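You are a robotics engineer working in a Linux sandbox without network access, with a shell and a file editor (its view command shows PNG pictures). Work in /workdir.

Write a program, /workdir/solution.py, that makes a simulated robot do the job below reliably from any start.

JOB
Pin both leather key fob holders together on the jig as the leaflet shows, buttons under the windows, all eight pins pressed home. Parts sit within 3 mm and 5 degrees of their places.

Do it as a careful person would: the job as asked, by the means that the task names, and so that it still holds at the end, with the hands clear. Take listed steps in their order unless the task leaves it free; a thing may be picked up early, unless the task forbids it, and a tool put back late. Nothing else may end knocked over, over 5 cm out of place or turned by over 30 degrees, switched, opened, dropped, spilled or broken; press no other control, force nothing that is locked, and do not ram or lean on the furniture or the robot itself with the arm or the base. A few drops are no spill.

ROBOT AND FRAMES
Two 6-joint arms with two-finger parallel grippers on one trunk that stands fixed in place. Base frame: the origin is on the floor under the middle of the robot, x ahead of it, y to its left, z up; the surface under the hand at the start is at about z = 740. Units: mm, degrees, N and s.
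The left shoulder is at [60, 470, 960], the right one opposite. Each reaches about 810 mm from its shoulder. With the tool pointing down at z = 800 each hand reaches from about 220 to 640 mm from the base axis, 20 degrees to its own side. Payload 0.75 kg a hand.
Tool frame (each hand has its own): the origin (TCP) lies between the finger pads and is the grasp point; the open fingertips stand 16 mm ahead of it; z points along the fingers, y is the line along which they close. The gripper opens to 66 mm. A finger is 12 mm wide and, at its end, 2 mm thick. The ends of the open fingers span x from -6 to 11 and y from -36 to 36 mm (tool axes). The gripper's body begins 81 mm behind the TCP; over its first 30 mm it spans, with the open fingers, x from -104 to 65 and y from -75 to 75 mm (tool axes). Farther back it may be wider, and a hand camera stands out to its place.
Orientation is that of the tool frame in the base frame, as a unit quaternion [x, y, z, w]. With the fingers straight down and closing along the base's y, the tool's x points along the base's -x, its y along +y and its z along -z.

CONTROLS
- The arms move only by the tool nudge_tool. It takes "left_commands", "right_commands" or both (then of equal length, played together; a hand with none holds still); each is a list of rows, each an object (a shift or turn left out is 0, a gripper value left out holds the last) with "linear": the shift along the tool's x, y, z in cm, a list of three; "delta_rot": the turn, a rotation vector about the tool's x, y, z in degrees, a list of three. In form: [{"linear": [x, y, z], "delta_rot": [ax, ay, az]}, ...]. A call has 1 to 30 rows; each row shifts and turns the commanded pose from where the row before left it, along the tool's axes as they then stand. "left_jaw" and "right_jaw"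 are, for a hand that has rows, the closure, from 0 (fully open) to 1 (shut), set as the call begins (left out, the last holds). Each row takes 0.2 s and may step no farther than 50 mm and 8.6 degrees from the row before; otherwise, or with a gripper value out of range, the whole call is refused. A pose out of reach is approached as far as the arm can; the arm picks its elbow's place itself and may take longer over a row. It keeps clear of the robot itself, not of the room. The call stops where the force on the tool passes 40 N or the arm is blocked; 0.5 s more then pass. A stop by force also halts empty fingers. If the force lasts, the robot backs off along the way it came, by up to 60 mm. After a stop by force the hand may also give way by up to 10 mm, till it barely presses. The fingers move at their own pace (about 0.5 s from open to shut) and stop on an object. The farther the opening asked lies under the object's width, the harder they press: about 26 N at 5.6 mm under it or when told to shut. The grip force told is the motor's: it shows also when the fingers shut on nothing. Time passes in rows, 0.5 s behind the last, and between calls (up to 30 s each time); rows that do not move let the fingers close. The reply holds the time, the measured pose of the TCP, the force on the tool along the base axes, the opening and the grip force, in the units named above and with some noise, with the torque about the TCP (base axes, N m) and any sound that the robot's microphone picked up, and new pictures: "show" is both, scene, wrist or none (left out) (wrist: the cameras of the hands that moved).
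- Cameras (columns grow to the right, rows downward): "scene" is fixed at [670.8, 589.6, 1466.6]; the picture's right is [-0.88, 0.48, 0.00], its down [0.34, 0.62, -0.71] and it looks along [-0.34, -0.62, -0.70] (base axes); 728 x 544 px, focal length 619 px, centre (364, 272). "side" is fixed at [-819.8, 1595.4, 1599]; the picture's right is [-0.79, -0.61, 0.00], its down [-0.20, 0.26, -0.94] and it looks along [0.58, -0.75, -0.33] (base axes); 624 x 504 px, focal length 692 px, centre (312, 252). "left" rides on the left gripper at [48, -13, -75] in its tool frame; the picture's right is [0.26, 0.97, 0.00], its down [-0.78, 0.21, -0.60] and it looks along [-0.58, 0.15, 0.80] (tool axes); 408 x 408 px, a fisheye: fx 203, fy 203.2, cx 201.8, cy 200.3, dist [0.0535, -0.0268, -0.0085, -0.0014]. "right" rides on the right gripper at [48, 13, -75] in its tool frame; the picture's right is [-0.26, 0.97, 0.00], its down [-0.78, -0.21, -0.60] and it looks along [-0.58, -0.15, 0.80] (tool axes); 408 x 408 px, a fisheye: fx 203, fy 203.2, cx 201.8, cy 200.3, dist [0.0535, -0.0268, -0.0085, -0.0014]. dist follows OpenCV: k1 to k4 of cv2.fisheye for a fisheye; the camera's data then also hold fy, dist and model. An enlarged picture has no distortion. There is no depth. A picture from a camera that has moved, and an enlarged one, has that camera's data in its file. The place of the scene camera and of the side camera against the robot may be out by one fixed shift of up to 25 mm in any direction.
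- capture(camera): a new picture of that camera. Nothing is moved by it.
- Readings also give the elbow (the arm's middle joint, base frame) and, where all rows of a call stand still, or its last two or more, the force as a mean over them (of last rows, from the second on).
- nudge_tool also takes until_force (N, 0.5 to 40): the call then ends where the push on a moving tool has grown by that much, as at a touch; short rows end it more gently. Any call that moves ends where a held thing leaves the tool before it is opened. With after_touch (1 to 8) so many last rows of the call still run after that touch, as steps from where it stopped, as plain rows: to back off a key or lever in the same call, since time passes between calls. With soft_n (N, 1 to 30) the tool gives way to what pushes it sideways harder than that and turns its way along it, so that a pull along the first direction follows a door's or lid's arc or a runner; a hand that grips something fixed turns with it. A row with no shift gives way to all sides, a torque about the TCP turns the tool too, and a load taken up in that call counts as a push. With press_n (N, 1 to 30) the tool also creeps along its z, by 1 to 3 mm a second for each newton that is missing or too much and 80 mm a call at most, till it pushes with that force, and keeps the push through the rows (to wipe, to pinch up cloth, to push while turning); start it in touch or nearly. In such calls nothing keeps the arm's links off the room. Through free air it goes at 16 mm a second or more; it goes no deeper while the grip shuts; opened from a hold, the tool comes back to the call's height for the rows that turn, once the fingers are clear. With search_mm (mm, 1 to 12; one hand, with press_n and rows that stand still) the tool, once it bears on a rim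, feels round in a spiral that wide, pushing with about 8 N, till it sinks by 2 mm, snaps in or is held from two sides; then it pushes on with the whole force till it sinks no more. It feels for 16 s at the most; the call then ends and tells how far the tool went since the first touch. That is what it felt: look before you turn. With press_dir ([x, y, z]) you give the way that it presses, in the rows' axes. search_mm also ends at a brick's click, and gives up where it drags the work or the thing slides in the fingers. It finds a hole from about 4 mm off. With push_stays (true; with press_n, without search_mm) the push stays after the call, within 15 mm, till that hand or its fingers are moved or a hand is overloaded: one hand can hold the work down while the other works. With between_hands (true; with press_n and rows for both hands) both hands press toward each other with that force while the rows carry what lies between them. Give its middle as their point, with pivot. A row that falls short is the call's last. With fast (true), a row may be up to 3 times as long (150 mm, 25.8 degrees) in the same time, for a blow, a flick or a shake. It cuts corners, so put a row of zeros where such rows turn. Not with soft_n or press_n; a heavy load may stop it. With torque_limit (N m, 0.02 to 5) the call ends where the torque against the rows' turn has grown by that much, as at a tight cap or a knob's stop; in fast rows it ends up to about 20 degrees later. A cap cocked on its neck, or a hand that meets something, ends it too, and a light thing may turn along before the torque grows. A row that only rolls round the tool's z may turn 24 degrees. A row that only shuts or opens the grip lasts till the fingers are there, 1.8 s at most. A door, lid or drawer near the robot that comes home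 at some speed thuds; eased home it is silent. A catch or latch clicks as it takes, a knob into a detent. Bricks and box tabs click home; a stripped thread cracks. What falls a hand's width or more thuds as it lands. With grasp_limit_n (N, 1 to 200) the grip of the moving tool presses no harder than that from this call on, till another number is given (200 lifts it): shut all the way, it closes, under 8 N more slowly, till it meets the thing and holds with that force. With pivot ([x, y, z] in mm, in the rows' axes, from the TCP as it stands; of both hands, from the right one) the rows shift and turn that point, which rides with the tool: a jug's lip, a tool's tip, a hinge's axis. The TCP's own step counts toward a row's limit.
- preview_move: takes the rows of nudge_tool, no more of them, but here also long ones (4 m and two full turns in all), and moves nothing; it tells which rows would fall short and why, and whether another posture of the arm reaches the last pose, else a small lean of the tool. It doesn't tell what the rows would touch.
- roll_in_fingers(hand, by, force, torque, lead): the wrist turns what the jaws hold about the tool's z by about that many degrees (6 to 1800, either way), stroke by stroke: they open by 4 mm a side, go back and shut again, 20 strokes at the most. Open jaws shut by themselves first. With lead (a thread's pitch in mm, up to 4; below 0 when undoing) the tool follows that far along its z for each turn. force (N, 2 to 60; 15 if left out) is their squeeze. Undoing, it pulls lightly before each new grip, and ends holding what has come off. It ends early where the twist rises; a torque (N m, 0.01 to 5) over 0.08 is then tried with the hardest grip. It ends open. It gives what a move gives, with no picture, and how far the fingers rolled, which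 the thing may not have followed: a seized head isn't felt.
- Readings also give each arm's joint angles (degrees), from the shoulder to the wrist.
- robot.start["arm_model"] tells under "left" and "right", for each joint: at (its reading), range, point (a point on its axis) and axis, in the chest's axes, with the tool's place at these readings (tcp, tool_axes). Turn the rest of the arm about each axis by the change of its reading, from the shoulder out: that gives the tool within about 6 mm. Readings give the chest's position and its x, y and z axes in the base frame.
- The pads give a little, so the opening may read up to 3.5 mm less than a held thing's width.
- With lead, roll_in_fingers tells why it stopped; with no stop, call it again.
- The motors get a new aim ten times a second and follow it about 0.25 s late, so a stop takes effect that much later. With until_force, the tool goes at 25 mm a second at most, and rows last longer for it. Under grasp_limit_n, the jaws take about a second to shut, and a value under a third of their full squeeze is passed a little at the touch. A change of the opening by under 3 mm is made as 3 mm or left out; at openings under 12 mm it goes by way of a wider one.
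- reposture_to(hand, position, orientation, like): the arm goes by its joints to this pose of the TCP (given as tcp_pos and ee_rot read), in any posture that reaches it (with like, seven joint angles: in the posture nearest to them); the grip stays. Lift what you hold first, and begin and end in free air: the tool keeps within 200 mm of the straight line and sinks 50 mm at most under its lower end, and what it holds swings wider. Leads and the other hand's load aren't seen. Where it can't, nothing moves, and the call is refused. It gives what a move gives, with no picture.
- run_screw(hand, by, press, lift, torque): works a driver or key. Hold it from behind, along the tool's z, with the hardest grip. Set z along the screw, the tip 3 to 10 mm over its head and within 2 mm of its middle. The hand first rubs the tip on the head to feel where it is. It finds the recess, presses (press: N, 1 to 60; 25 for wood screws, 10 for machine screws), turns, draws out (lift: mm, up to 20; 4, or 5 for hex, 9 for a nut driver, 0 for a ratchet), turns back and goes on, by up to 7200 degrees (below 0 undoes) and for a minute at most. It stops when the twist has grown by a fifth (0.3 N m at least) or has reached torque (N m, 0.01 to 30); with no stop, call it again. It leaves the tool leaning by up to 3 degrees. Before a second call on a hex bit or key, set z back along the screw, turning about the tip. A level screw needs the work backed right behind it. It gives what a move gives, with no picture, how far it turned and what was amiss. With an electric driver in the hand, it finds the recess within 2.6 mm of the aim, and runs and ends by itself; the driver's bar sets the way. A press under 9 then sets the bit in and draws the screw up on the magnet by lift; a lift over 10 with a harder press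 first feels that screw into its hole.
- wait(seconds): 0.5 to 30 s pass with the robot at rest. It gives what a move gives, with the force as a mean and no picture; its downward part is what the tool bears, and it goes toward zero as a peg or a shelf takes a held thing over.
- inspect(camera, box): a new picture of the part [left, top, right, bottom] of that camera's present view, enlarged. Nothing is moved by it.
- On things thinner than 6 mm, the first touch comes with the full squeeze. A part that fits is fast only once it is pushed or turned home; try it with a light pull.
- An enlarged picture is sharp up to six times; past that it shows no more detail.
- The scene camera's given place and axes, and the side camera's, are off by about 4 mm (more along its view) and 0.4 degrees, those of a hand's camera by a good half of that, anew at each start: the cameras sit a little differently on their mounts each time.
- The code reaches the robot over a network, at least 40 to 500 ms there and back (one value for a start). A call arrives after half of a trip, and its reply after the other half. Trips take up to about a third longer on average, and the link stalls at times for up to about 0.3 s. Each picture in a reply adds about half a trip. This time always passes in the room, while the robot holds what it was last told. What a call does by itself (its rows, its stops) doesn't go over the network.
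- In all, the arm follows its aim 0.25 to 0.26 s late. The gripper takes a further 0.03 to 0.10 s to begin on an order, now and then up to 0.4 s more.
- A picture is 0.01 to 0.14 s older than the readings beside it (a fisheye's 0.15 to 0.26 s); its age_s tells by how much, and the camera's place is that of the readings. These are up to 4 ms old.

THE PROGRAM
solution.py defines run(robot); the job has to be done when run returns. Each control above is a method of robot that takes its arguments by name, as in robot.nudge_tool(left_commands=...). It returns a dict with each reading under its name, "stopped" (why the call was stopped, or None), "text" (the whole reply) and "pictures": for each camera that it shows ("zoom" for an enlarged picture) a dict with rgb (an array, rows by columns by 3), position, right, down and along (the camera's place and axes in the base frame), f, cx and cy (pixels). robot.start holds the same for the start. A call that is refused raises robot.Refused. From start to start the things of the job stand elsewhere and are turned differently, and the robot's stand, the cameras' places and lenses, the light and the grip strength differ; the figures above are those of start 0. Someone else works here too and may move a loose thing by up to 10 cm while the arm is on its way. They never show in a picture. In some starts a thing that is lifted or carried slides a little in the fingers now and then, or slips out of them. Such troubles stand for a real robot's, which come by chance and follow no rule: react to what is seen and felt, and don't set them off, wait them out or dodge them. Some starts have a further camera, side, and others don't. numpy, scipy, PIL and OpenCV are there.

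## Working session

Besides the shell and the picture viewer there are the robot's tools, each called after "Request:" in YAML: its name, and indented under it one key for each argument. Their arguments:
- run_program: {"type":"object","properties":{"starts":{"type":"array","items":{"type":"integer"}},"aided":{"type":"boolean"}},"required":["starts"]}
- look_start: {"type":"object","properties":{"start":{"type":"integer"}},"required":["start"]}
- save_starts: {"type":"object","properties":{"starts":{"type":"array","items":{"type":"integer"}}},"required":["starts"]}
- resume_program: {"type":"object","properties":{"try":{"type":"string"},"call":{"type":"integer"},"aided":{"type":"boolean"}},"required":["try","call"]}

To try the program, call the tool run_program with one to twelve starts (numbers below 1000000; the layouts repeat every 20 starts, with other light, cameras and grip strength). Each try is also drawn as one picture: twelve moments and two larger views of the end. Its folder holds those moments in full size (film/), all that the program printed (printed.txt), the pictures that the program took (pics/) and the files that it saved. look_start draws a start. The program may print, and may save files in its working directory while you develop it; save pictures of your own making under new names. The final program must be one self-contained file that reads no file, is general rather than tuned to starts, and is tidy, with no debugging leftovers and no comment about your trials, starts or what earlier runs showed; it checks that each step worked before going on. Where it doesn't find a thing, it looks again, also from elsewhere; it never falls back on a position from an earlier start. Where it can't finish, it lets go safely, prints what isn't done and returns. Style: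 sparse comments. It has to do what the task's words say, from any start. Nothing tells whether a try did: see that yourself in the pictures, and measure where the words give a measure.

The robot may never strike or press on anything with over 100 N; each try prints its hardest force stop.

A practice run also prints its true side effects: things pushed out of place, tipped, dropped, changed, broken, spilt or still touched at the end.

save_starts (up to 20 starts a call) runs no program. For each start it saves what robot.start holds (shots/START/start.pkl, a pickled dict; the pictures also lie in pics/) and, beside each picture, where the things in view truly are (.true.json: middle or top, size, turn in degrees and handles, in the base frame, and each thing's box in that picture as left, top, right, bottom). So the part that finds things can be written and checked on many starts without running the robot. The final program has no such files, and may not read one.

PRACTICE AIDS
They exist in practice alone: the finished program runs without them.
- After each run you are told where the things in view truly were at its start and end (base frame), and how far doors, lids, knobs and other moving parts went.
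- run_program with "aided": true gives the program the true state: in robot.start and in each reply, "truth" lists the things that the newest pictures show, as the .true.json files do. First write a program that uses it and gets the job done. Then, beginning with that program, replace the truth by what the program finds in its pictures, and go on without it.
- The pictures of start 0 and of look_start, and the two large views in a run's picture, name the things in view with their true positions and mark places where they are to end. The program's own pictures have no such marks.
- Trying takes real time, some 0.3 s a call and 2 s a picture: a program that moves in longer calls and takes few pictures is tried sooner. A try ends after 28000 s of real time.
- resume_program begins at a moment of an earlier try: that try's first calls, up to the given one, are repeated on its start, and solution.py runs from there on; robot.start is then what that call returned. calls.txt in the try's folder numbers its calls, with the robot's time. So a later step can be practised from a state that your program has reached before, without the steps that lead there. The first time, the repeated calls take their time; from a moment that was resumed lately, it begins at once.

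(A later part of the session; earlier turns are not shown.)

Request:
run_program:
  starts: [60,80,100]
  aided: true

```text
start 60: the program ran to its end; ended at 2363 s after 1323 calls; force stops 1, the hardest at 51 N; side effects: none; picture: runs/051_start60/film.png
truly, at the start (base frame, mm): plain shell middle [505.0, 120.0, 763.0], turned 0.0 degrees; car remote middle [557.0, -73.0, 761.0], turned 94.0 degrees; ring welt middle [489.0, 208.0, 761.0], turned 0.0 degrees; window shell middle [505.0, 296.0, 765.0], turned 0.0 degrees; plain shell middle [505.0, -190.0, 763.0], turned 0.0 degrees; car remote middle [363.0, -210.0, 761.0], turned -68.0 degrees; ring welt middle [489.0, -278.0, 761.0], turned 0.0 degrees; window shell middle [505.0, -366.0, 765.0], turned 0.0 degrees; stitching pin middle [293.0, -10.0, 746.0], turned 180.0 degrees; stitching pin middle [301.0, 251.0, 751.0], turned -159.0 degrees; stitching pin middle [580.0, 147.0, 758.0], turned 2.0 degrees; stitching pin middle [297.0, 12.0, 746.0], turned -163.0 degrees; stitching pin middle [541.0, 2.0, 758.0], turned 38.0 degrees; stitching pin middle [369.0, -86.0, 758.0], turned -91.0 degrees; stitching pin middle [605.0, -350.0, 746.0], turned 79.0 degrees; stitching pin middle [287.0, -338.0, 746.0], turned 180.0 degrees
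truly, at the end (base frame, mm): plain shell middle [461.0, 21.0, 783.0], turned 0.0 degrees; car remote middle [461.0, 21.0, 791.0], turned 0.0 degrees; ring welt middle [445.0, 21.0, 790.0], turned 0.0 degrees; window shell middle [461.0, 21.0, 798.0], turned 0.0 degrees; plain shell middle [462.0, -90.0, 783.0], turned 0.0 degrees; car remote middle [461.0, -90.0, 791.0], turned 0.0 degrees; ring welt middle [444.0, -91.0, 790.0], turned 0.0 degrees; window shell middle [461.0, -91.0, 798.0], turned 0.0 degrees; stitching pin middle [425.0, 0.0, 797.0], turned -27.0 degrees; stitching pin middle [425.0, -112.0, 797.0], turned 95.0 degrees; stitching pin middle [498.0, 0.0, 797.0], turned 174.0 degrees; stitching pin middle [425.0, -69.0, 797.0], turned -17.0 degrees; stitching pin middle [498.0, 43.0, 797.0], turned 117.0 degrees; stitching pin middle [498.0, -69.0, 797.0], turned 165.0 degrees; stitching pin middle [425.0, 43.0, 797.0], turned -159.0 degrees; stitching pin middle [498.0, -112.0, 797.0], turned -47.0 degrees
Trying again: the brass pin needs another grasp.
Trying again: the fingers missed the brass pin.
Trying again: the brass pin needs another grasp.
Trying again: the brass pin needs another grasp.
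Trying again: the left hand met something.
Trying again: the pin was held up 5 mm into its hole.
Trying again: the brass pin has slid in the fingers.
Both holders are pinned, all eight pins home.

start 80: the program ran to its end; ended at 2092 s after 1251 calls; force stops 0; side effects: none; picture: runs/051_start80/film.png
truly, at the start (base frame, mm): plain shell middle [505.0, 120.0, 763.0], turned 0.0 degrees; car remote middle [557.0, -73.0, 761.0], turned 94.0 degrees; ring welt middle [489.0, 208.0, 761.0], turned 0.0 degrees; window shell middle [505.0, 296.0, 765.0], turned 0.0 degrees; plain shell middle [505.0, -190.0, 763.0], turned 0.0 degrees; car remote middle [363.0, -210.0, 761.0], turned -68.0 degrees; ring welt middle [489.0, -278.0, 761.0], turned 0.0 degrees; window shell middle [505.0, -366.0, 765.0], turned 0.0 degrees; stitching pin middle [293.0, -10.0, 746.0], turned 180.0 degrees; stitching pin middle [301.0, 251.0, 751.0], turned -159.0 degrees; stitching pin middle [580.0, 147.0, 758.0], turned 2.0 degrees; stitching pin middle [297.0, 12.0, 746.0], turned -163.0 degrees; stitching pin middle [541.0, 2.0, 758.0], turned 38.0 degrees; stitching pin middle [369.0, -86.0, 758.0], turned -91.0 degrees; stitching pin middle [605.0, -350.0, 746.0], turned 79.0 degrees; stitching pin middle [287.0, -338.0, 746.0], turned 180.0 degrees
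truly, at the end (base frame, mm): plain shell middle [461.0, 21.0, 783.0], turned 0.0 degrees; car remote middle [461.0, 21.0, 791.0], turned 1.0 degrees; ring welt middle [445.0, 21.0, 790.0], turned 0.0 degrees; window shell middle [461.0, 22.0, 798.0], turned 0.0 degrees; plain shell middle [462.0, -90.0, 783.0], turned 0.0 degrees; car remote middle [461.0, -91.0, 791.0], turned 0.0 degrees; ring welt middle [445.0, -91.0, 790.0], turned 0.0 degrees; window shell middle [461.0, -91.0, 798.0], turned 0.0 degrees; stitching pin middle [425.0, 0.0, 797.0], turned 6.0 degrees; stitching pin middle [425.0, 43.0, 797.0], turned -163.0 degrees; stitching pin middle [498.0, -69.0, 797.0], turned 165.0 degrees; stitching pin middle [425.0, -112.0, 797.0], turned 96.0 degrees; stitching pin middle [425.0, -69.0, 797.0], turned -16.0 degrees; stitching pin middle [498.0, 43.0, 797.0], turned 89.0 degrees; stitching pin middle [498.0, -112.0, 797.0], turned -164.0 degrees; stitching pin middle [498.0, 0.0, 797.0], turned -25.0 degrees
Trying again: the brass pin needs another grasp.
Trying again: the fingers missed the brass pin.
Trying again: the brass pin needs another grasp.
Trying again: the brass pin needs another grasp.
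Trying again: the fingers missed the brass pin.
Trying again: the brass pin is no longer where it was.
Trying again: the brass pin needs another grasp.
Both holders are pinned, all eight pins home.

start 100: the program ran to its end; ended at 2248 s after 1268 calls; force stops 0; side effects: none; picture: runs/051_start100/film.png
truly, at the start (base frame, mm): plain shell middle [505.0, 120.0, 763.0], turned 0.0 degrees; car remote middle [557.0, -73.0, 761.0], turned 94.0 degrees; ring welt middle [489.0, 208.0, 761.0], turned 0.0 degrees; window shell middle [505.0, 296.0, 765.0], turned 0.0 degrees; plain shell middle [505.0, -190.0, 763.0], turned 0.0 degrees; car remote middle [363.0, -210.0, 761.0], turned -68.0 degrees; ring welt middle [489.0, -278.0, 761.0], turned 0.0 degrees; window shell middle [505.0, -366.0, 765.0], turned 0.0 degrees; stitching pin middle [293.0, -10.0, 746.0], turned 180.0 degrees; stitching pin middle [301.0, 251.0, 751.0], turned -159.0 degrees; stitching pin middle [580.0, 147.0, 758.0], turned 2.0 degrees; stitching pin middle [297.0, 12.0, 746.0], turned -163.0 degrees; stitching pin middle [541.0, 2.0, 758.0], turned 38.0 degrees; stitching pin middle [369.0, -86.0, 758.0], turned -91.0 degrees; stitching pin middle [605.0, -350.0, 746.0], turned 79.0 degrees; stitching pin middle [287.0, -338.0, 746.0], turned 180.0 degrees
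truly, at the end (base frame, mm): plain shell middle [463.0, 21.0, 783.0], turned 0.0 degrees; car remote middle [463.0, 20.0, 791.0], turned 0.0 degrees; ring welt middle [447.0, 20.0, 790.0], turned 0.0 degrees; window shell middle [463.0, 21.0, 798.0], turned 0.0 degrees; plain shell middle [463.0, -92.0, 783.0], turned 0.0 degrees; car remote middle [463.0, -91.0, 791.0], turned 0.0 degrees; ring welt middle [447.0, -92.0, 790.0], turned 0.0 degrees; window shell middle [463.0, -92.0, 798.0], turned 0.0 degrees; stitching pin middle [427.0, -113.0, 797.0], turned -162.0 degrees; stitching pin middle [427.0, -70.0, 797.0], turned -177.0 degrees; stitching pin middle [500.0, -1.0, 797.0], turned 176.0 degrees; stitching pin middle [427.0, -1.0, 797.0], turned 156.0 degrees; stitching pin middle [500.0, 42.0, 797.0], turned 116.0 degrees; stitching pin middle [500.0, -70.0, 797.0], turned 169.0 degrees; stitching pin middle [500.0, -113.0, 797.0], turned -165.0 degrees; stitching pin middle [427.0, 42.0, 797.0], turned -142.0 degrees
Trying again: the brass pin needs another grasp.
Trying again: the brass pin needs another grasp.
Trying again: the fingers missed the brass pin.
Trying again: the brass pin has slipped out of the fingers.
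Trying again: the fingers missed the brass pin.
Trying again: the brass pin has slipped out of the fingers.
Trying again: the brass pin needs another grasp.
Trying again: the brass pin is no longer where it was.
Both holders are pinned, all eight pins home.
```

```bash
cd /workdir; for s in 60 80 100; do echo == $s; grep -nE "PICK|TROUBLE|!!|DRAG|STOP|truth pinning|truth stitch" runs/051_start$s/dbg.txt | grep -v "heard" | cut -c1-220 | grep -v "797\.\|802\.\|801\." ; done
```

```text
== 60
33:[49] PICK right brass pin at [-115.1  -50.4  758.1] head -3 pitch -0.0 head -3 tilt 30 camz -0.5 yz -0.0 w 12.2 open 23.0 cost 12.93 last False
42:[67]       truth stitching pin [369. -87. 758.] yaw -93.0 tilt 90
44:[68]       truth stitching pin [369. -87. 782.] yaw -93.0 tilt 90
45:[68] STOP brass pin [-135.   39.  758.] head 1 tilt 30 camz -0.5 yz 0.0
46:[69]       truth stitching pin [348.   6. 770.] yaw -91.0 tilt 90
49:[73]       truth stitching pin [348.   7. 766.] yaw -91.0 tilt 90
50:[74]       truth stitching pin [349.   3. 762.] yaw -91.0 tilt 90
52:[75]       truth stitching pin [349.   3. 759.] yaw -91.0 tilt 90
54:[76]       truth stitching pin [349.   3. 758.] yaw -89.0 tilt 90
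56:[77] PICK left brass pin at [ 63.6  45.4 758.1] head -52 pitch -0.0 head -68 tilt 31 camz -0.5 yz -0.2 w 7.7 open 12.5 cost 26.79 last False
69:[107]       truth stitching pin [543.   1. 785.] yaw 40.0 tilt 90
70:[107] STOP brass pin [-135.   -1.  758.] head -90 tilt 30 camz -0.5 yz -0.0
71:[108]       truth stitching pin [333. -50. 768.] yaw 9.0 tilt 91
74:[112]       truth stitching pin [335. -49. 762.] yaw 4.0 tilt 90
76:[113]       truth stitching pin [335. -49. 758.] yaw 3.0 tilt 90
78:[115]       truth stitching pin [300. 251. 751.] yaw -157.0 tilt 106
79:[115]       truth stitching pin [336. -50. 758.] yaw 0 tilt 90
81:[116] PICK left tan plain shell at [ 35. 155. 765.] rot [0. 0. 0.] head 0 tilt 25 camz 0.4 yz 0.0 w 58.0 open 66.0 cost 2.26 last True
117:[148] PICK right green plain shell at [  35. -155.  765.] rot [0. 0. 0.] head 0 tilt 25 camz 0.4 yz 0.0 w 58.0 open 66.0 cost 2.0 last True
148:[184]       truth stitching pin [300. 251. 751.] yaw -155.0 tilt 106
157:[190] PICK right black remote at [ 87.6 -41.4 760.7] rot [-0.  -0.2 94. ] head 94 tilt 40 camz 0.6 yz 0.0 w 35.0 open 49.0 cost 6.05 last True
198:[233] PICK right blue remote at [-106.8 -175.9  760.9] rot [  0.1   0.3 -68.7] head -69 tilt 25 camz 0.4 yz 0.0 w 35.0 open 49.0 cost 0.01 last True
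207:[250]       truth stitching pin [300. 251. 751.] yaw -153.0 tilt 106
233:[271] PICK left brown welt at [ 35. 243. 759.] rot [0. 0. 0.] head 0 tilt 25 camz 0.4 yz 0.0 w 58.0 open 66.0 cost 2.18 last True
273:[313] PICK right brown welt at [  35. -243.  759.] rot [0. 0. 0.] head 0 tilt 20 camz 0.3 yz 0.0 w 58.0 open 66.0 cost 2.23 last True
322:[371] PICK left tan window shell at [ 35. 331. 759.] rot [0. 0. 0.] head 0 tilt 20 camz 0.3 yz 0.0 w 41.5 open 50.0 cost 1.61 last True
357:[415] PICK right green window shell at [  35. -331.  759.] rot [0. 0. 0.] head 0 tilt 0 camz -0.0 yz 0.0 w 41.5 open 50.0 cost 1.16 last True
391:[458] PICK left brass pin at [-135.3    0.6  758.1] head -90 pitch -0.0 head -89 tilt 30 camz -0.5 yz 0.0 w 12.2 open 23.0 cost 0.13 last True
401:[478]       truth stitching pin [335. -49. 783.] yaw -2.0 tilt 90
403:[479]       truth stitching pin [499.  43. 832.] yaw 116.0 tilt 0
408:[483]       truth stitching pin [498.  43. 825.] yaw 116.0 tilt 1
409:[484]       truth stitching pin [498.  42. 820.] yaw 116.0 tilt 0
410:[485]       truth stitching pin [497.  42. 818.] yaw 116.0 tilt 0
417:[489]       truth stitching pin [497.  43. 815.] yaw 116.0 tilt 0
438:[506] PICK right brass pin at [-135.3   38.   758.1] head 0 pitch -0.0 head 1 tilt 30 camz -0.5 yz -0.0 w 12.2 open 23.0 cost 0.13 last True
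447:[523]       truth stitching pin [350.   2. 758.] yaw -86.0 tilt 89
449:[524]       truth stitching pin [348.   2. 781.] yaw -84.0 tilt 89
451:[525]       truth stitching pin [458. -42. 817.] yaw 139.0 tilt 45
452:[526]       truth stitching pin [498. -69. 833.] yaw 164.0 tilt 1
457:[530]       truth stitching pin [498. -69. 825.] yaw 164.0 tilt 1
458:[531]       truth stitching pin [498. -69. 821.] yaw 164.0 tilt 1
466:[537]       truth stitching pin [498. -69. 816.] yaw 164.0 tilt 1
475:[544]       truth stitching pin [497. -70. 806.] yaw 164.0 tilt 1
477:[545]       truth stitching pin [497. -70. 804.] yaw 165.0 tilt 1
489:[555] PICK left brass pin at [110.4 195.2 759.2] head -92 pitch 10.0 head -91 tilt 40 camz -0.6 yz -0.0 w 12.2 open 23.0 cost 2.67 last True
498:[584]       truth stitching pin [581. 147. 758.] yaw 4.0 tilt 90
500:[585]       truth stitching pin [580. 147. 782.] yaw 4.0 tilt 91
502:[586]       truth stitching pin [497.  -3. 849.] yaw 175.0 tilt 2
503:[587]       truth stitching pin [495.   0. 831.] yaw 175.0 tilt 0
514:[597]       truth stitching pin [497.   0. 819.] yaw 175.0 tilt 1
517:[599]       truth stitching pin [497.   0. 814.] yaw 175.0 tilt 0
526:[606]       truth stitching pin [497.   0. 804.] yaw 174.0 tilt 0
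537:[615] PICK right brass pin at [-182.9 -316.5  746.1] head 89 pitch 0.0 head 89 tilt 30 camz -0.5 yz -0.0 w 12.2 open 17.0 cost 6.53 last True
547:[635]       truth stitching pin [ 286. -335.  770.] yaw 179.0 tilt 90
550:[637]       truth stitching pin [ 495. -145.  829.] yaw -50.0 tilt 6
551:[638]       truth stitching pin [ 496. -112.  834.] yaw -45.0 tilt 1
556:[642]       truth stitching pin [ 497. -111.  826.] yaw -45.0 tilt 1
557:[643]       truth stitching pin [ 497. -113.  822.] yaw -45.0 tilt 1
559:[648]       truth stitching pin [ 498. -113.  824.] yaw -45.0 tilt 1
560:[649]       truth stitching pin [ 499. -112.  821.] yaw -45.0 tilt 1
567:[655]       truth stitching pin [ 498. -112.  817.] yaw -45.0 tilt 1
569:[656]       truth stitching pin [ 498. -112.  814.] yaw -45.0 tilt 1
575:[660]       truth stitching pin [ 498. -112.  806.] yaw -46.0 tilt 1
577:[661]       truth stitching pin [ 498. -112.  803.] yaw -46.0 tilt 1
590:[673] PICK right brass pin at [ 132.9 -328.8  746.1] head 78 pitch -0.0 head 79 tilt 30 camz -0.5 yz -0.0 w 12.2 open 17.0 cost 6.9 last True
599:[693]       truth stitching pin [ 605. -350.  746.] yaw 166.0 tilt 90
601:[694]       truth stitching pin [ 604. -349.  769.] yaw -170.0 tilt 90
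603:[695]       truth stitching pin [ 564. -184.  798.] yaw 157.0 tilt 28
604:[696]       truth stitching pin [423.  45. 835.] yaw -149.0 tilt 0
609:[700]       truth stitching pin [425.  43. 827.] yaw -149.0 tilt 0
610:[701]       truth stitching pin [424.  42. 822.] yaw -149.0 tilt 1
617:[709]       truth stitching pin [424.  42. 817.] yaw -149.0 tilt 1
619:[710]       truth stitching pin [424.  43. 814.] yaw -149.0 tilt 1
626:[715]       truth stitching pin [424.  42. 808.] yaw -148.0 tilt 2
628:[716]       truth stitching pin [424.  42. 803.] yaw -147.0 tilt 1
639:[726] PICK left brass pin at [-171.6  295.3  758.2] head -37 pitch 28.8 head 144 tilt 1 camz 0.0 yz 0.0 w 12.2 open 23.0 cost 16.93 last False
642:[732] TROUBLE Trying again: the brass pin needs another grasp.
643:[734] PICK left brass pin at [-179.2  295.3  747.1] head -52 pitch 31.3 head -84 tilt 19 camz -0.3 yz -0.1 w 7.7 open 12.5 cost 26.46 last False
654:[753] TROUBLE Trying again: the fingers missed the brass pin.
655:[755] PICK left brass pin at [-179.3  295.1  746.5] head -47 pitch 40.6 head 66 tilt 15 camz 0.0 yz 0.3 w 12.2 open 23.0 cost 24.71 last False
658:[759] TROUBLE Trying again: the brass pin needs another grasp.
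659:[761] PICK right brass pin at [-176.5   11.7  747. ] head 80 pitch 12.2 head -48 tilt 16 camz -0.0 yz -0.3 w 12.2 open 20.0 cost 39.64 last False
662:[767] TROUBLE Trying again: the brass pin needs another grasp.
663:[769] PICK left brass pin at [-176.6  295.8  741.9] head -57 pitch 30.3 head 66 tilt 9 camz -0.1 yz 0.2 w 12.2 open 20.0 cost 41.51 last False
671:[786]       truth stitching pin [299. 249. 751.] yaw -156.0 tilt 104
672:[786]   !! stopped in row 3 (left hand): the force on the tool passed its limit at 51 N (the readings are from after the stop); the commanded pose is now the measured one ['stopped in row 3 (left hand): the force on 
673:[786] TROUBLE Trying again: the left hand met something.
674:[788] DRAG ['brass pin at [-175.7  297.   740.9] head -58 pitch 28.3', 'brass pin at [-176.7   11.4  744.1] head 91 pitch 5.0', 'brass pin at [-177.2   60.4  746.1] head -72 pitch -0.0']
682:[801]       truth stitching pin [292. -10. 746.] yaw -175.0 tilt 90
683:[801]       truth stitching pin [294.  11. 746.] yaw -163.0 tilt 90
685:[802]       truth stitching pin [291. -10. 746.] yaw -169.0 tilt 90
686:[802]       truth stitching pin [291.  10. 746.] yaw -163.0 tilt 90
691:[807] DRAGGED ['brass pin at [-175.7  297.   740.9] head -58 pitch 28.3', 'brass pin at [-176.7   11.4  744.1] head 91 pitch 5.0', 'brass pin at [-183.    58.9  746.1] head -73 pitch -0.0'] left head 179 tilt 10 camz
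692:[807] PICK right brass pin at [-183.    58.9  746.1] head -73 pitch -0.0 head 107 tilt 15 camz -0.3 yz -0.0 w 12.2 open 17.0 cost 18.91 last False
703:[837]       truth stitching pin [290.  12. 770.] yaw -165.0 tilt 90
704:[837] STOP brass pin [-135.   -1.  758.] head 153 tilt 15 camz -0.3 yz 0.0
705:[838]       truth stitching pin [348. -40. 774.] yaw -124.0 tilt 89
708:[842]       truth stitching pin [347. -41. 767.] yaw -124.0 tilt 89
709:[843]       truth stitching pin [347. -42. 765.] yaw -124.0 tilt 89
710:[844]       truth stitching pin [347. -42. 763.] yaw -124.0 tilt 89
712:[845]       truth stitching pin [346. -42. 758.] yaw -124.0 tilt 89
714:[846]       truth stitching pin [346. -42. 758.] yaw -120.0 tilt 90
716:[847] PICK left brass pin at [-136.1   -0.4  758.1] head -30 pitch -0.0 head -30 tilt 30 camz -0.5 yz -0.0 w 12.2 open 23.0 cost 0.14 last True
726:[865]       truth stitching pin [346. -42. 782.] yaw -120.0 tilt 90
728:[866]       truth stitching pin [412. -70. 861.] yaw 5.0 tilt 41
729:[867]       truth stitching pin [424. -72. 834.] yaw -16.0 tilt 1
734:[871]       truth stitching pin [424. -69. 826.] yaw -16.0 tilt 1
735:[872]       truth stitching pin [425. -68. 821.] yaw -16.0 tilt 1
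743:[878]       truth stitching pin [425. -69. 815.] yaw -16.0 tilt 1
754:[887]       truth stitching pin [425. -69. 803.] yaw -16.0 tilt 1
763:[895] DRAG ['brass pin at [-175.7  297.   740.9] head -58 pitch 28.3', 'brass pin at [-176.7   11.4  744.1] head 91 pitch 5.0']
771:[911]       truth stitching pin [288. -10. 746.] yaw -169.0 tilt 90
773:[912]       truth stitching pin [286. -10. 746.] yaw -169.0 tilt 90
775:[913]       truth stitching pin [283. -11. 746.] yaw -169.0 tilt 90
779:[917] DRAGGED ['brass pin at [-175.7  297.   740.9] head -58 pitch 28.3', 'brass pin at [-183.6    9.6  743.4] head 102 pitch 3.7'] right head 135 tilt 10 camz 0.2 yz -0.0
780:[917] PICK right brass pin at [-183.6    9.6  743.4] head 102 pitch 3.7 head 102 tilt 4 camz 0.1 yz -0.0 w 12.2 open 17.0 cost 20.3 last False
790:[935]       truth stitching pin [283. -11. 770.] yaw -169.0 tilt 90
791:[935] STOP brass pin [-135.   -1.  758.] head -43 tilt 1 camz 0.0 yz 0.0
792:[936]       truth stitching pin [339. -45. 781.] yaw 40.0 tilt 86
793:[937]       truth stitching pin [346. -43. 773.] yaw 63.0 tilt 87
796:[941]       truth stitching pin [347. -43. 768.] yaw 63.0 tilt 87
797:[942]       truth stitching pin [348. -42. 765.] yaw 63.0 tilt 87
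798:[944]       truth stitching pin [347. -42. 763.] yaw 63.0 tilt 87
800:[945]       truth stitching pin [347. -42. 761.] yaw 63.0 tilt 87
802:[947]       truth stitching pin [347. -42. 758.] yaw 60.0 tilt 90
804:[948] PICK left brass pin at [-135.1    0.   758.1] head -31 pitch -0.0 head -31 tilt 30 camz -0.5 yz -0.0 w 12.2 open 23.0 cost 0.13 last True
814:[973]       truth stitching pin [347. -40. 781.] yaw 59.0 tilt 90
816:[974]       truth stitching pin [426.  -4. 848.] yaw -65.0 tilt 2
817:[975]       truth stitching pin [426.  -1. 832.] yaw -66.0 tilt 1
822:[979]       truth stitching pin [425.   1. 824.] yaw -66.0 tilt 1
823:[980]       truth stitching pin [426.  -1. 820.] yaw -65.0 tilt 1
825:[983]       truth stitching pin [425.  -1. 824.] yaw -65.0 tilt 1
831:[993]       truth stitching pin [425.   0. 818.] yaw -64.0 tilt 1
838:[997]       truth stitching pin [425.   1. 814.] yaw -64.0 tilt 1
853:[1008] TROUBLE Trying again: the pin was held up 5 mm into its hole.
855:[1011]       truth stitching pin [400.  61. 814.] yaw 10.0 tilt 104
857:[1012]       truth stitching pin [413.   6. 842.] yaw -140.0 tilt 37
858:[1013]       truth stitching pin [428.   6. 837.] yaw -132.0 tilt 30
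863:[1016] TROUBLE Trying again: the brass pin has slid in the fingers.
864:[1018] STOP brass pin [-135.   39.  758.] head -57 tilt 5 camz -0.0 yz -0.1
865:[1019]       truth stitching pin [349.   4. 774.] yaw 87.0 tilt 91
868:[1023]       truth stitching pin [349.   4. 771.] yaw 87.0 tilt 92
869:[1024]       truth stitching pin [349.   6. 766.] yaw 87.0 tilt 91
870:[1025]       truth stitching pin [349.   6. 764.] yaw 87.0 tilt 91
872:[1026]       truth stitching pin [349.   5. 761.] yaw 87.0 tilt 91
873:[1027]       truth stitching pin [349.   4. 759.] yaw 87.0 tilt 91
875:[1028]       truth stitching pin [350.   3. 758.] yaw 89.0 tilt 90
877:[1029] PICK right brass pin at [-134.7   39.2  758.1] head -2 pitch -0.0 head -1 tilt 30 camz -0.5 yz -0.0 w 12.2 open 23.0 cost 0.13 last True
887:[1048]       truth stitching pin [350.   1. 783.] yaw 89.0 tilt 90
889:[1049]       truth stitching pin [425.   1. 831.] yaw -26.0 tilt 1
909:[1069]       truth stitching pin [424.  -1. 805.] yaw -26.0 tilt 1
921:[1079] DRAG ['brass pin at [-175.7  297.   740.9] head -58 pitch 28.3']
930:[1093]       truth stitching pin [294. 244. 749.] yaw -141.0 tilt 100
935:[1098] DRAGGED ['brass pin at [-184.   290.5  745.7] head -56 pitch 18.8'] left head -148 tilt 10 camz 0.2 yz -0.0
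936:[1098] PICK left brass pin at [-184.   290.5  745.7] head -56 pitch 18.8 head -126 tilt 10 camz 0.1 yz 0.2 w 12.2 open 17.0 cost 20.99 last False
946:[1114]       truth stitching pin [294. 243. 774.] yaw -141.0 tilt 100
947:[1114] STOP brass pin [-135.   79.  758.] head -149 tilt 15 camz -0.3 yz 0.0
948:[1115]       truth stitching pin [335. 111. 781.] yaw 13.0 tilt 95
949:[1116]       truth stitching pin [348.  54. 772.] yaw -62.0 tilt 86
952:[1120]       truth stitching pin [348.  52. 766.] yaw -62.0 tilt 86
953:[1121]       truth stitching pin [348.  52. 764.] yaw -62.0 tilt 86
955:[1123]       truth stitching pin [349.  52. 760.] yaw -62.0 tilt 86
956:[1124]       truth stitching pin [348.  52. 758.] yaw -62.0 tilt 86
958:[1125]       truth stitching pin [347.  53. 758.] yaw -60.0 tilt 90
960:[1126] PICK right brass pin at [-134.7   80.3  758.1] head 31 pitch -0.0 head 31 tilt 30 camz -0.5 yz -0.0 w 12.2 open 23.0 cost 0.13 last True
970:[1149]       truth stitching pin [347.  54. 783.] yaw -60.0 tilt 90
972:[1150]       truth stitching pin [433. -80. 865.] yaw 66.0 tilt 34
973:[1151]       truth stitching pin [ 424. -112.  833.] yaw 95.0 tilt 0
978:[1155]       truth stitching pin [ 425. -112.  826.] yaw 95.0 tilt 1
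979:[1156]       truth stitching pin [ 425. -112.  821.] yaw 95.0 tilt 1
987:[1162]       truth stitching pin [ 425. -112.  814.] yaw 95.0 tilt 1
991:[1164]       truth stitching pin [ 425. -112.  811.] yaw 95.0 tilt 1
1019:[1193]       truth stitching pin [ 425. -112.  796.] yaw 94.0 tilt 1
< truncated lines 176-404 >
...z 0.3 yz 0.0 w 58.0 open 66.0 cost 2.24 last True
307:[359] PICK left tan window shell at [ 35. 331. 759.] rot [0. 0. 0.] head -0 tilt 15 camz 0.3 yz 0.0 w 41.5 open 50.0 cost 2.38 last True
345:[398] PICK right green window shell at [  35. -331.  759.] rot [0. 0. 0.] head -0 tilt 0 camz -0.0 yz 0.0 w 41.5 open 50.0 cost 1.16 last True
382:[437] PICK left brass pin at [-134.4    0.1  758.1] head -89 pitch -0.0 head -89 tilt 30 camz -0.5 yz 0.0 w 12.2 open 23.0 cost 0.13 last True
392:[457]       truth stitching pin [337. -51. 781.] yaw 1.0 tilt 90
394:[458]       truth stitching pin [502.  45. 831.] yaw 116.0 tilt 1
399:[462]       truth stitching pin [498.  40. 825.] yaw 116.0 tilt 1
400:[463]       truth stitching pin [497.  41. 821.] yaw 116.0 tilt 1
401:[465]       truth stitching pin [497.  41. 817.] yaw 116.0 tilt 2
408:[469]       truth stitching pin [498.  41. 815.] yaw 116.0 tilt 2
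412:[471]       truth stitching pin [498.  41. 813.] yaw 116.0 tilt 2
414:[472]       truth stitching pin [498.  41. 811.] yaw 116.0 tilt 3
419:[476]       truth stitching pin [497.  42. 809.] yaw 116.0 tilt 3
422:[478]       truth stitching pin [497.  42. 804.] yaw 116.0 tilt 2
432:[486] PICK right brass pin at [-134.4   39.2  758.1] head -0 pitch -0.0 head -1 tilt 30 camz -0.5 yz -0.0 w 12.2 open 23.0 cost 0.13 last True
442:[508]       truth stitching pin [349.   3. 781.] yaw -88.0 tilt 90
444:[509]       truth stitching pin [453. -33. 831.] yaw 137.0 tilt 56
445:[510]       truth stitching pin [498. -70. 832.] yaw 165.0 tilt 0
450:[514]       truth stitching pin [497. -71. 825.] yaw 165.0 tilt 1
451:[515]       truth stitching pin [498. -70. 821.] yaw 165.0 tilt 1
452:[516]       truth stitching pin [498. -69. 819.] yaw 165.0 tilt 1
459:[520]       truth stitching pin [498. -69. 817.] yaw 165.0 tilt 1
461:[521]       truth stitching pin [498. -69. 814.] yaw 165.0 tilt 2
463:[522]       truth stitching pin [498. -69. 812.] yaw 165.0 tilt 2
467:[524]       truth stitching pin [499. -69. 810.] yaw 166.0 tilt 3
472:[528]       truth stitching pin [496. -70. 807.] yaw 168.0 tilt 3
474:[529]       truth stitching pin [496. -70. 803.] yaw 168.0 tilt 4
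484:[537] PICK left brass pin at [108.2 196.8 758.1] head -88 pitch -0.0 head -88 tilt 30 camz -0.5 yz 0.0 w 12.2 open 23.0 cost 1.96 last True
494:[559]       truth stitching pin [578. 146. 783.] yaw 2.0 tilt 90
496:[560]       truth stitching pin [498.  -3. 847.] yaw 175.0 tilt 2
497:[561]       truth stitching pin [496.  -1. 833.] yaw 175.0 tilt 1
502:[565]       truth stitching pin [498.   0. 825.] yaw 175.0 tilt 1
503:[566]       truth stitching pin [498.  -1. 822.] yaw 175.0 tilt 1
504:[567]       truth stitching pin [498.  -1. 819.] yaw 175.0 tilt 1
511:[571]       truth stitching pin [499.  -2. 817.] yaw 175.0 tilt 1
515:[574]       truth stitching pin [497.   1. 813.] yaw 175.0 tilt 1
518:[575]       truth stitching pin [498.  -1. 811.] yaw 175.0 tilt 1
522:[578]       truth stitching pin [497.  -1. 809.] yaw 176.0 tilt 1
525:[580]       truth stitching pin [497.  -1. 806.] yaw 176.0 tilt 1
527:[581]       truth stitching pin [497.  -1. 803.] yaw 176.0 tilt 1
537:[590] PICK right brass pin at [ 132.1 -329.1  746.1] head 79 pitch -0.1 head 78 tilt 30 camz -0.5 yz -0.0 w 12.2 open 17.0 cost 6.92 last True
546:[609]       truth stitching pin [ 606. -350.  746.] yaw 169.0 tilt 90
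548:[610]       truth stitching pin [ 605. -350.  770.] yaw 167.0 tilt 90
550:[611]       truth stitching pin [ 539. -238.  800.] yaw 149.0 tilt 20
551:[612]       truth stitching pin [ 496. -111.  833.] yaw -178.0 tilt 0
556:[616]       truth stitching pin [ 496. -113.  825.] yaw -178.0 tilt 1
557:[617]       truth stitching pin [ 497. -112.  820.] yaw -178.0 tilt 1
558:[618]       truth stitching pin [ 499. -114.  819.] yaw -178.0 tilt 0
560:[619]       truth stitching pin [ 498. -112.  831.] yaw -178.0 tilt 0
561:[620]       truth stitching pin [ 499. -112.  825.] yaw -178.0 tilt 1
562:[621]       truth stitching pin [ 498. -113.  822.] yaw -178.0 tilt 1
569:[628]       truth stitching pin [ 497. -113.  817.] yaw -178.0 tilt 1
571:[629]       truth stitching pin [ 497. -113.  814.] yaw -178.0 tilt 1
573:[630]       truth stitching pin [ 497. -113.  812.] yaw -178.0 tilt 1
577:[632]       truth stitching pin [ 497. -113.  810.] yaw -171.0 tilt 0
583:[637]       truth stitching pin [ 497. -113.  805.] yaw -167.0 tilt 4
585:[638]       truth stitching pin [ 497. -113.  803.] yaw -165.0 tilt 2
593:[645] PICK right brass pin at [-183.1 -316.9  746.1] head 89 pitch 0.0 head -91 tilt 15 camz -0.3 yz -0.0 w 12.2 open 17.0 cost 18.9 last False
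603:[662]       truth stitching pin [ 288. -337.  769.] yaw 179.0 tilt 90
604:[662] STOP brass pin [-135.    1.  758.] head 88 tilt 17 camz -0.3 yz -0.0
605:[663]       truth stitching pin [ 333. -120.  785.] yaw -54.0 tilt 97
606:[664]       truth stitching pin [334. -49. 772.] yaw 1.0 tilt 89
609:[668]       truth stitching pin [335. -49. 766.] yaw 1.0 tilt 89
610:[669]       truth stitching pin [335. -48. 763.] yaw 1.0 tilt 89
612:[673]       truth stitching pin [335. -49. 759.] yaw 1.0 tilt 89
615:[675] PICK left brass pin at [-135.4   -0.4  758.1] head -90 pitch -0.0 head -90 tilt 30 camz -0.5 yz 0.0 w 12.2 open 23.0 cost 0.13 last True
625:[700]       truth stitching pin [336. -49. 782.] yaw 0 tilt 90
627:[701]       truth stitching pin [424.  43. 830.] yaw -144.0 tilt 1
632:[705]       truth stitching pin [424.  42. 823.] yaw -144.0 tilt 1
633:[706]       truth stitching pin [424.  42. 820.] yaw -144.0 tilt 1
634:[707]       truth stitching pin [424.  42. 817.] yaw -144.0 tilt 1
641:[711]       truth stitching pin [425.  41. 814.] yaw -144.0 tilt 1
644:[712]       truth stitching pin [425.  42. 812.] yaw -145.0 tilt 2
646:[713]       truth stitching pin [425.  41. 810.] yaw -144.0 tilt 3
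650:[716]       truth stitching pin [425.  42. 809.] yaw -143.0 tilt 0
653:[718]       truth stitching pin [424.  43. 805.] yaw -143.0 tilt 1
655:[719]       truth stitching pin [425.  42. 803.] yaw -142.0 tilt 1
663:[726] PICK left brass pin at [-178.6  295.4  747.1] head -46 pitch 12.7 head 58 tilt 10 camz -0.0 yz -0.2 w 12.2 open 17.0 cost 24.85 last False
666:[732] TROUBLE Trying again: the brass pin needs another grasp.
667:[734] PICK left brass pin at [-179.7  295.3  747.8] head -50 pitch 17.4 head 78 tilt 22 camz 0.2 yz 0.3 w 12.2 open 17.0 cost 24.06 last False
673:[745] TROUBLE Trying again: the brass pin needs another grasp.
674:[747] PICK left brass pin at [-178.2  296.   745.5] head -52 pitch 15.0 head 74 tilt 22 camz 0.2 yz 0.3 w 12.2 open 17.0 cost 30.69 last False
687:[771]       truth stitching pin [299. 251. 775.] yaw -159.0 tilt 104
688:[771] STOP brass pin [-135.   41.  758.] head -91 tilt 28 camz 0.5 yz 0.0
689:[772]       truth stitching pin [334.  19. 775.] yaw 2.0 tilt 89
692:[776]       truth stitching pin [335.  18. 770.] yaw 3.0 tilt 89
693:[777]       truth stitching pin [335.  19. 767.] yaw 3.0 tilt 89
694:[778]       truth stitching pin [334.  20. 764.] yaw 2.0 tilt 89
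696:[779]       truth stitching pin [334.  20. 760.] yaw 2.0 tilt 89
698:[780]       truth stitching pin [334.  20. 758.] yaw 0 tilt 90
700:[781] PICK right brass pin at [-135.9   41.3  758.1] head 90 pitch -0.0 head 90 tilt 30 camz -0.5 yz -0.0 w 12.2 open 23.0 cost 0.13 last True
710:[804]       truth stitching pin [334.  21. 782.] yaw 0 tilt 90
712:[805]       truth stitching pin [431. -73. 859.] yaw 179.0 tilt 7
713:[806]       truth stitching pin [424. -69. 833.] yaw -175.0 tilt 0
718:[810]       truth stitching pin [424. -69. 826.] yaw -175.0 tilt 0
719:[811]       truth stitching pin [424. -70. 823.] yaw -175.0 tilt 0
720:[812]       truth stitching pin [425. -70. 818.] yaw -175.0 tilt 1
722:[813]       truth stitching pin [424. -68. 830.] yaw -175.0 tilt 1
723:[815]       truth stitching pin [424. -69. 821.] yaw -175.0 tilt 0
732:[825]       truth stitching pin [424. -68. 816.] yaw -175.0 tilt 1
735:[827]       truth stitching pin [424. -68. 813.] yaw -175.0 tilt 1
738:[828]       truth stitching pin [424. -68. 811.] yaw -175.0 tilt 1
741:[830]       truth stitching pin [425. -70. 810.] yaw -175.0 tilt 0
745:[833]       truth stitching pin [424. -70. 806.] yaw -176.0 tilt 1
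747:[834]       truth stitching pin [424. -70. 804.] yaw -176.0 tilt 1
759:[844] PICK left brass pin at [-177.4   11.2  746.1] head 88 pitch 0.1 head -79 tilt 29 camz -0.3 yz 0.4 w 12.2 open 20.0 cost 43.69 last False
766:[861]       truth stitching pin [298.  12. 746.] yaw -161.0 tilt 90
769:[864]       truth stitching pin [295. -10. 746.] yaw 180.0 tilt 90
771:[874]       truth stitching pin [297. -18. 745.] yaw -173.0 tilt 89
772:[874]       truth stitching pin [295.  14. 746.] yaw -171.0 tilt 90
774:[875]       truth stitching pin [292. -18. 746.] yaw 177.0 tilt 90
776:[875] TROUBLE Trying again: the fingers missed the brass pin.
777:[877] PICK left brass pin at [-177.2   11.   746. ] head 90 pitch 1.0 head -78 tilt 28 camz -0.3 yz 0.4 w 12.2 open 20.0 cost 46.32 last False
784:[892]       truth stitching pin [294. -18. 746.] yaw 177.0 tilt 90
785:[894]       truth stitching pin [293. -18. 746.] yaw 175.0 tilt 90
788:[901]       truth stitching pin [298. -22. 748.] yaw 157.0 tilt 96
789:[901]       truth stitching pin [297.  14. 746.] yaw -160.0 tilt 90
791:[902]       truth stitching pin [299. -24. 746.] yaw 163.0 tilt 90
792:[902]   !! stopped in row 3 (left hand): the held thing left the tool; the commanded pose is now the measured one ['stopped in row 3 (left hand): the held thing left the tool; the commanded pose is now the measured o
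793:[902] STOP brass pin [-135.   81.  758.] head -92 tilt 36 camz -0.6 yz -0.0
796:[906] TROUBLE Trying again: the brass pin has slipped out of the fingers.
800:[912] PICK left brass pin at [-175.4   -1.2  746.8] head 73 pitch 9.6 head -48 tilt 25 camz -0.1 yz -0.4 w 12.2 open 26.0 cost 39.29 last False
807:[926]       truth stitching pin [300. -24. 746.] yaw 167.0 tilt 90
810:[940]       truth stitching pin [301. -40. 746.] yaw 169.0 tilt 90
820:[941]       truth stitching pin [330. -51. 758.] yaw -130.0 tilt 90
827:[941] TROUBLE Trying again: the fingers missed the brass pin.
828:[943] PICK right brass pin at [-177.3   60.5  746.1] head -72 pitch -0.1 head 77 tilt 25 camz 0.1 yz 0.4 w 12.2 open 20.0 cost 40.14 last False
835:[957]       truth stitching pin [297.  16. 746.] yaw -159.0 tilt 90
836:[958]       truth stitching pin [298.  16. 747.] yaw -158.0 tilt 94
838:[961]       truth stitching pin [298.  17. 749.] yaw -157.0 tilt 98
840:[963]       truth stitching pin [301.  21. 750.] yaw -144.0 tilt 104
842:[964]       truth stitching pin [302.  24. 751.] yaw -148.0 tilt 105
843:[964]   !! stopped in row 3 (right hand): the held thing left the tool; the commanded pose is now the measured one ['stopped in row 3 (right hand): the held thing left the tool; the commanded pose is now the measured
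844:[964] STOP brass pin [-135.   41.  758.] head 90 tilt 27 camz 0.5 yz 0.0
847:[968] TROUBLE Trying again: the brass pin has slipped out of the fingers.
851:[976] PICK left brass pin at [-177.5   70.7  748.2] head -55 pitch 22.6 head -55 tilt 8 camz -0.1 yz 0.0 w 7.7 open 12.5 cost 25.47 last False
854:[983] TROUBLE Trying again: the brass pin needs another grasp.
855:[985] PICK right brass pin at [-176.7   69.6  745.7] head -55 pitch 20.2 head 53 tilt 19 camz -0.1 yz 0.3 w 12.2 open 24.67 cost 33.76 last False
863:[1011]       truth stitching pin [427.  42. 803.] yaw -143.0 tilt 0
865:[1012]       truth stitching pin [302.  30. 754.] yaw -126.0 tilt 115
867:[1013]       truth stitching pin [303.  29. 777.] yaw -126.0 tilt 115
868:[1013] STOP brass pin [-135.  -79.  758.] head 123 tilt 22 camz 0.4 yz -0.0
869:[1014]       truth stitching pin [ 340. -127.  775.] yaw -149.0 tilt 89
872:[1018]       truth stitching pin [ 344. -127.  769.] yaw -149.0 tilt 89
873:[1019]       truth stitching pin [ 345. -127.  767.] yaw -148.0 tilt 89
875:[1021]       truth stitching pin [ 345. -128.  763.] yaw -149.0 tilt 89
876:[1022]       truth stitching pin [ 345. -128.  760.] yaw -149.0 tilt 90
878:[1023]       truth stitching pin [ 346. -127.  758.] yaw -149.0 tilt 90
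880:[1024] PICK right brass pin at [-134.9  -80.7  758.1] head -59 pitch -0.0 head -59 tilt 30 camz -0.5 yz -0.0 w 12.2 open 23.0 cost 0.13 last True
890:[1039]       truth stitching pin [ 345. -128.  782.] yaw -150.0 tilt 90
892:[1040]       truth stitching pin [438. -28. 836.] yaw 122.0 tilt 43
893:[1041]       truth stitching pin [427.   0. 830.] yaw 156.0 tilt 1
898:[1045]       truth stitching pin [427.   0. 826.] yaw 156.0 tilt 1
899:[1046]       truth stitching pin [427.   0. 823.] yaw 156.0 tilt 1
900:[1047]       truth stitching pin [426.  -1. 819.] yaw 156.0 tilt 1
907:[1051]       truth stitching pin [427.  -1. 816.] yaw 156.0 tilt 1
909:[1052]       truth stitching pin [426.  -1. 814.] yaw 156.0 tilt 1
911:[1053]       truth stitching pin [426.  -1. 812.] yaw 156.0 tilt 1
914:[1054]       truth stitching pin [427.  -1. 810.] yaw 156.0 tilt 1
919:[1058]       truth stitching pin [427.  -1. 807.] yaw 156.0 tilt 1
921:[1059]       truth stitching pin [427.  -1. 803.] yaw 156.0 tilt 0
933:[1069] DRAG ['brass pin at [-174.4   -1.9  744.5] head 75 pitch 6.6']
936:[1075] DRAGGED ['brass pin at [-174.4   -1.9  744.5] head 75 pitch 6.6'] right head 135 tilt 10 camz 0.2 yz -0.0
937:[1075] TROUBLE Trying again: the brass pin is no longer where it was.
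941:[1082] PICK right brass pin at [-132.   -24.2  758.1] head 139 pitch -0.0 head 122 tilt 31 camz -0.5 yz -0.2 w 12.2 open 17.0 cost 9.15 last True
948:[1096]       truth stitching pin [330. -51. 758.] yaw -127.0 tilt 90
951:[1099]       truth stitching pin [330. -49. 758.] yaw -130.0 tilt 91
953:[1100]       truth stitching pin [330. -49. 781.] yaw -129.0 tilt 91
955:[1101]       truth stitching pin [ 425. -110.  833.] yaw -169.0 tilt 1
956:[1103]       truth stitching pin [ 424. -111.  831.] yaw -169.0 tilt 1
961:[1105]       truth stitching pin [ 427. -113.  824.] yaw -169.0 tilt 1
962:[1106]       truth stitching pin [ 428. -112.  821.] yaw -169.0 tilt 1
963:[1107]       truth stitching pin [ 427. -112.  819.] yaw -169.0 tilt 1
970:[1111]       truth stitching pin [ 428. -112.  816.] yaw -169.0 tilt 1
975:[1115]       truth stitching pin [ 426. -115.  813.] yaw -168.0 tilt 1
978:[1116]       truth stitching pin [ 428. -113.  810.] yaw -166.0 tilt 1
980:[1117]       truth stitching pin [ 429. -113.  809.] yaw -165.0 tilt 4
985:[1121]       truth stitching pin [ 427. -114.  807.] yaw -164.0 tilt 1
987:[1122]       truth stitching pin [ 427. -113.  804.] yaw -163.0 tilt 1
1007:[1144]       truth stitching pin [ 427. -114.  798.] yaw -162.0 tilt 4
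1024:[1162]       truth stitching pin [426. -71. 799.] yaw -177.0 tilt 5
1060:[1196]       truth stitching pin [500. -70. 796.] yaw 169.0 tilt 1
1074:[1210]       truth stitching pin [426.  -1. 799.] yaw 156.0 tilt 1
```

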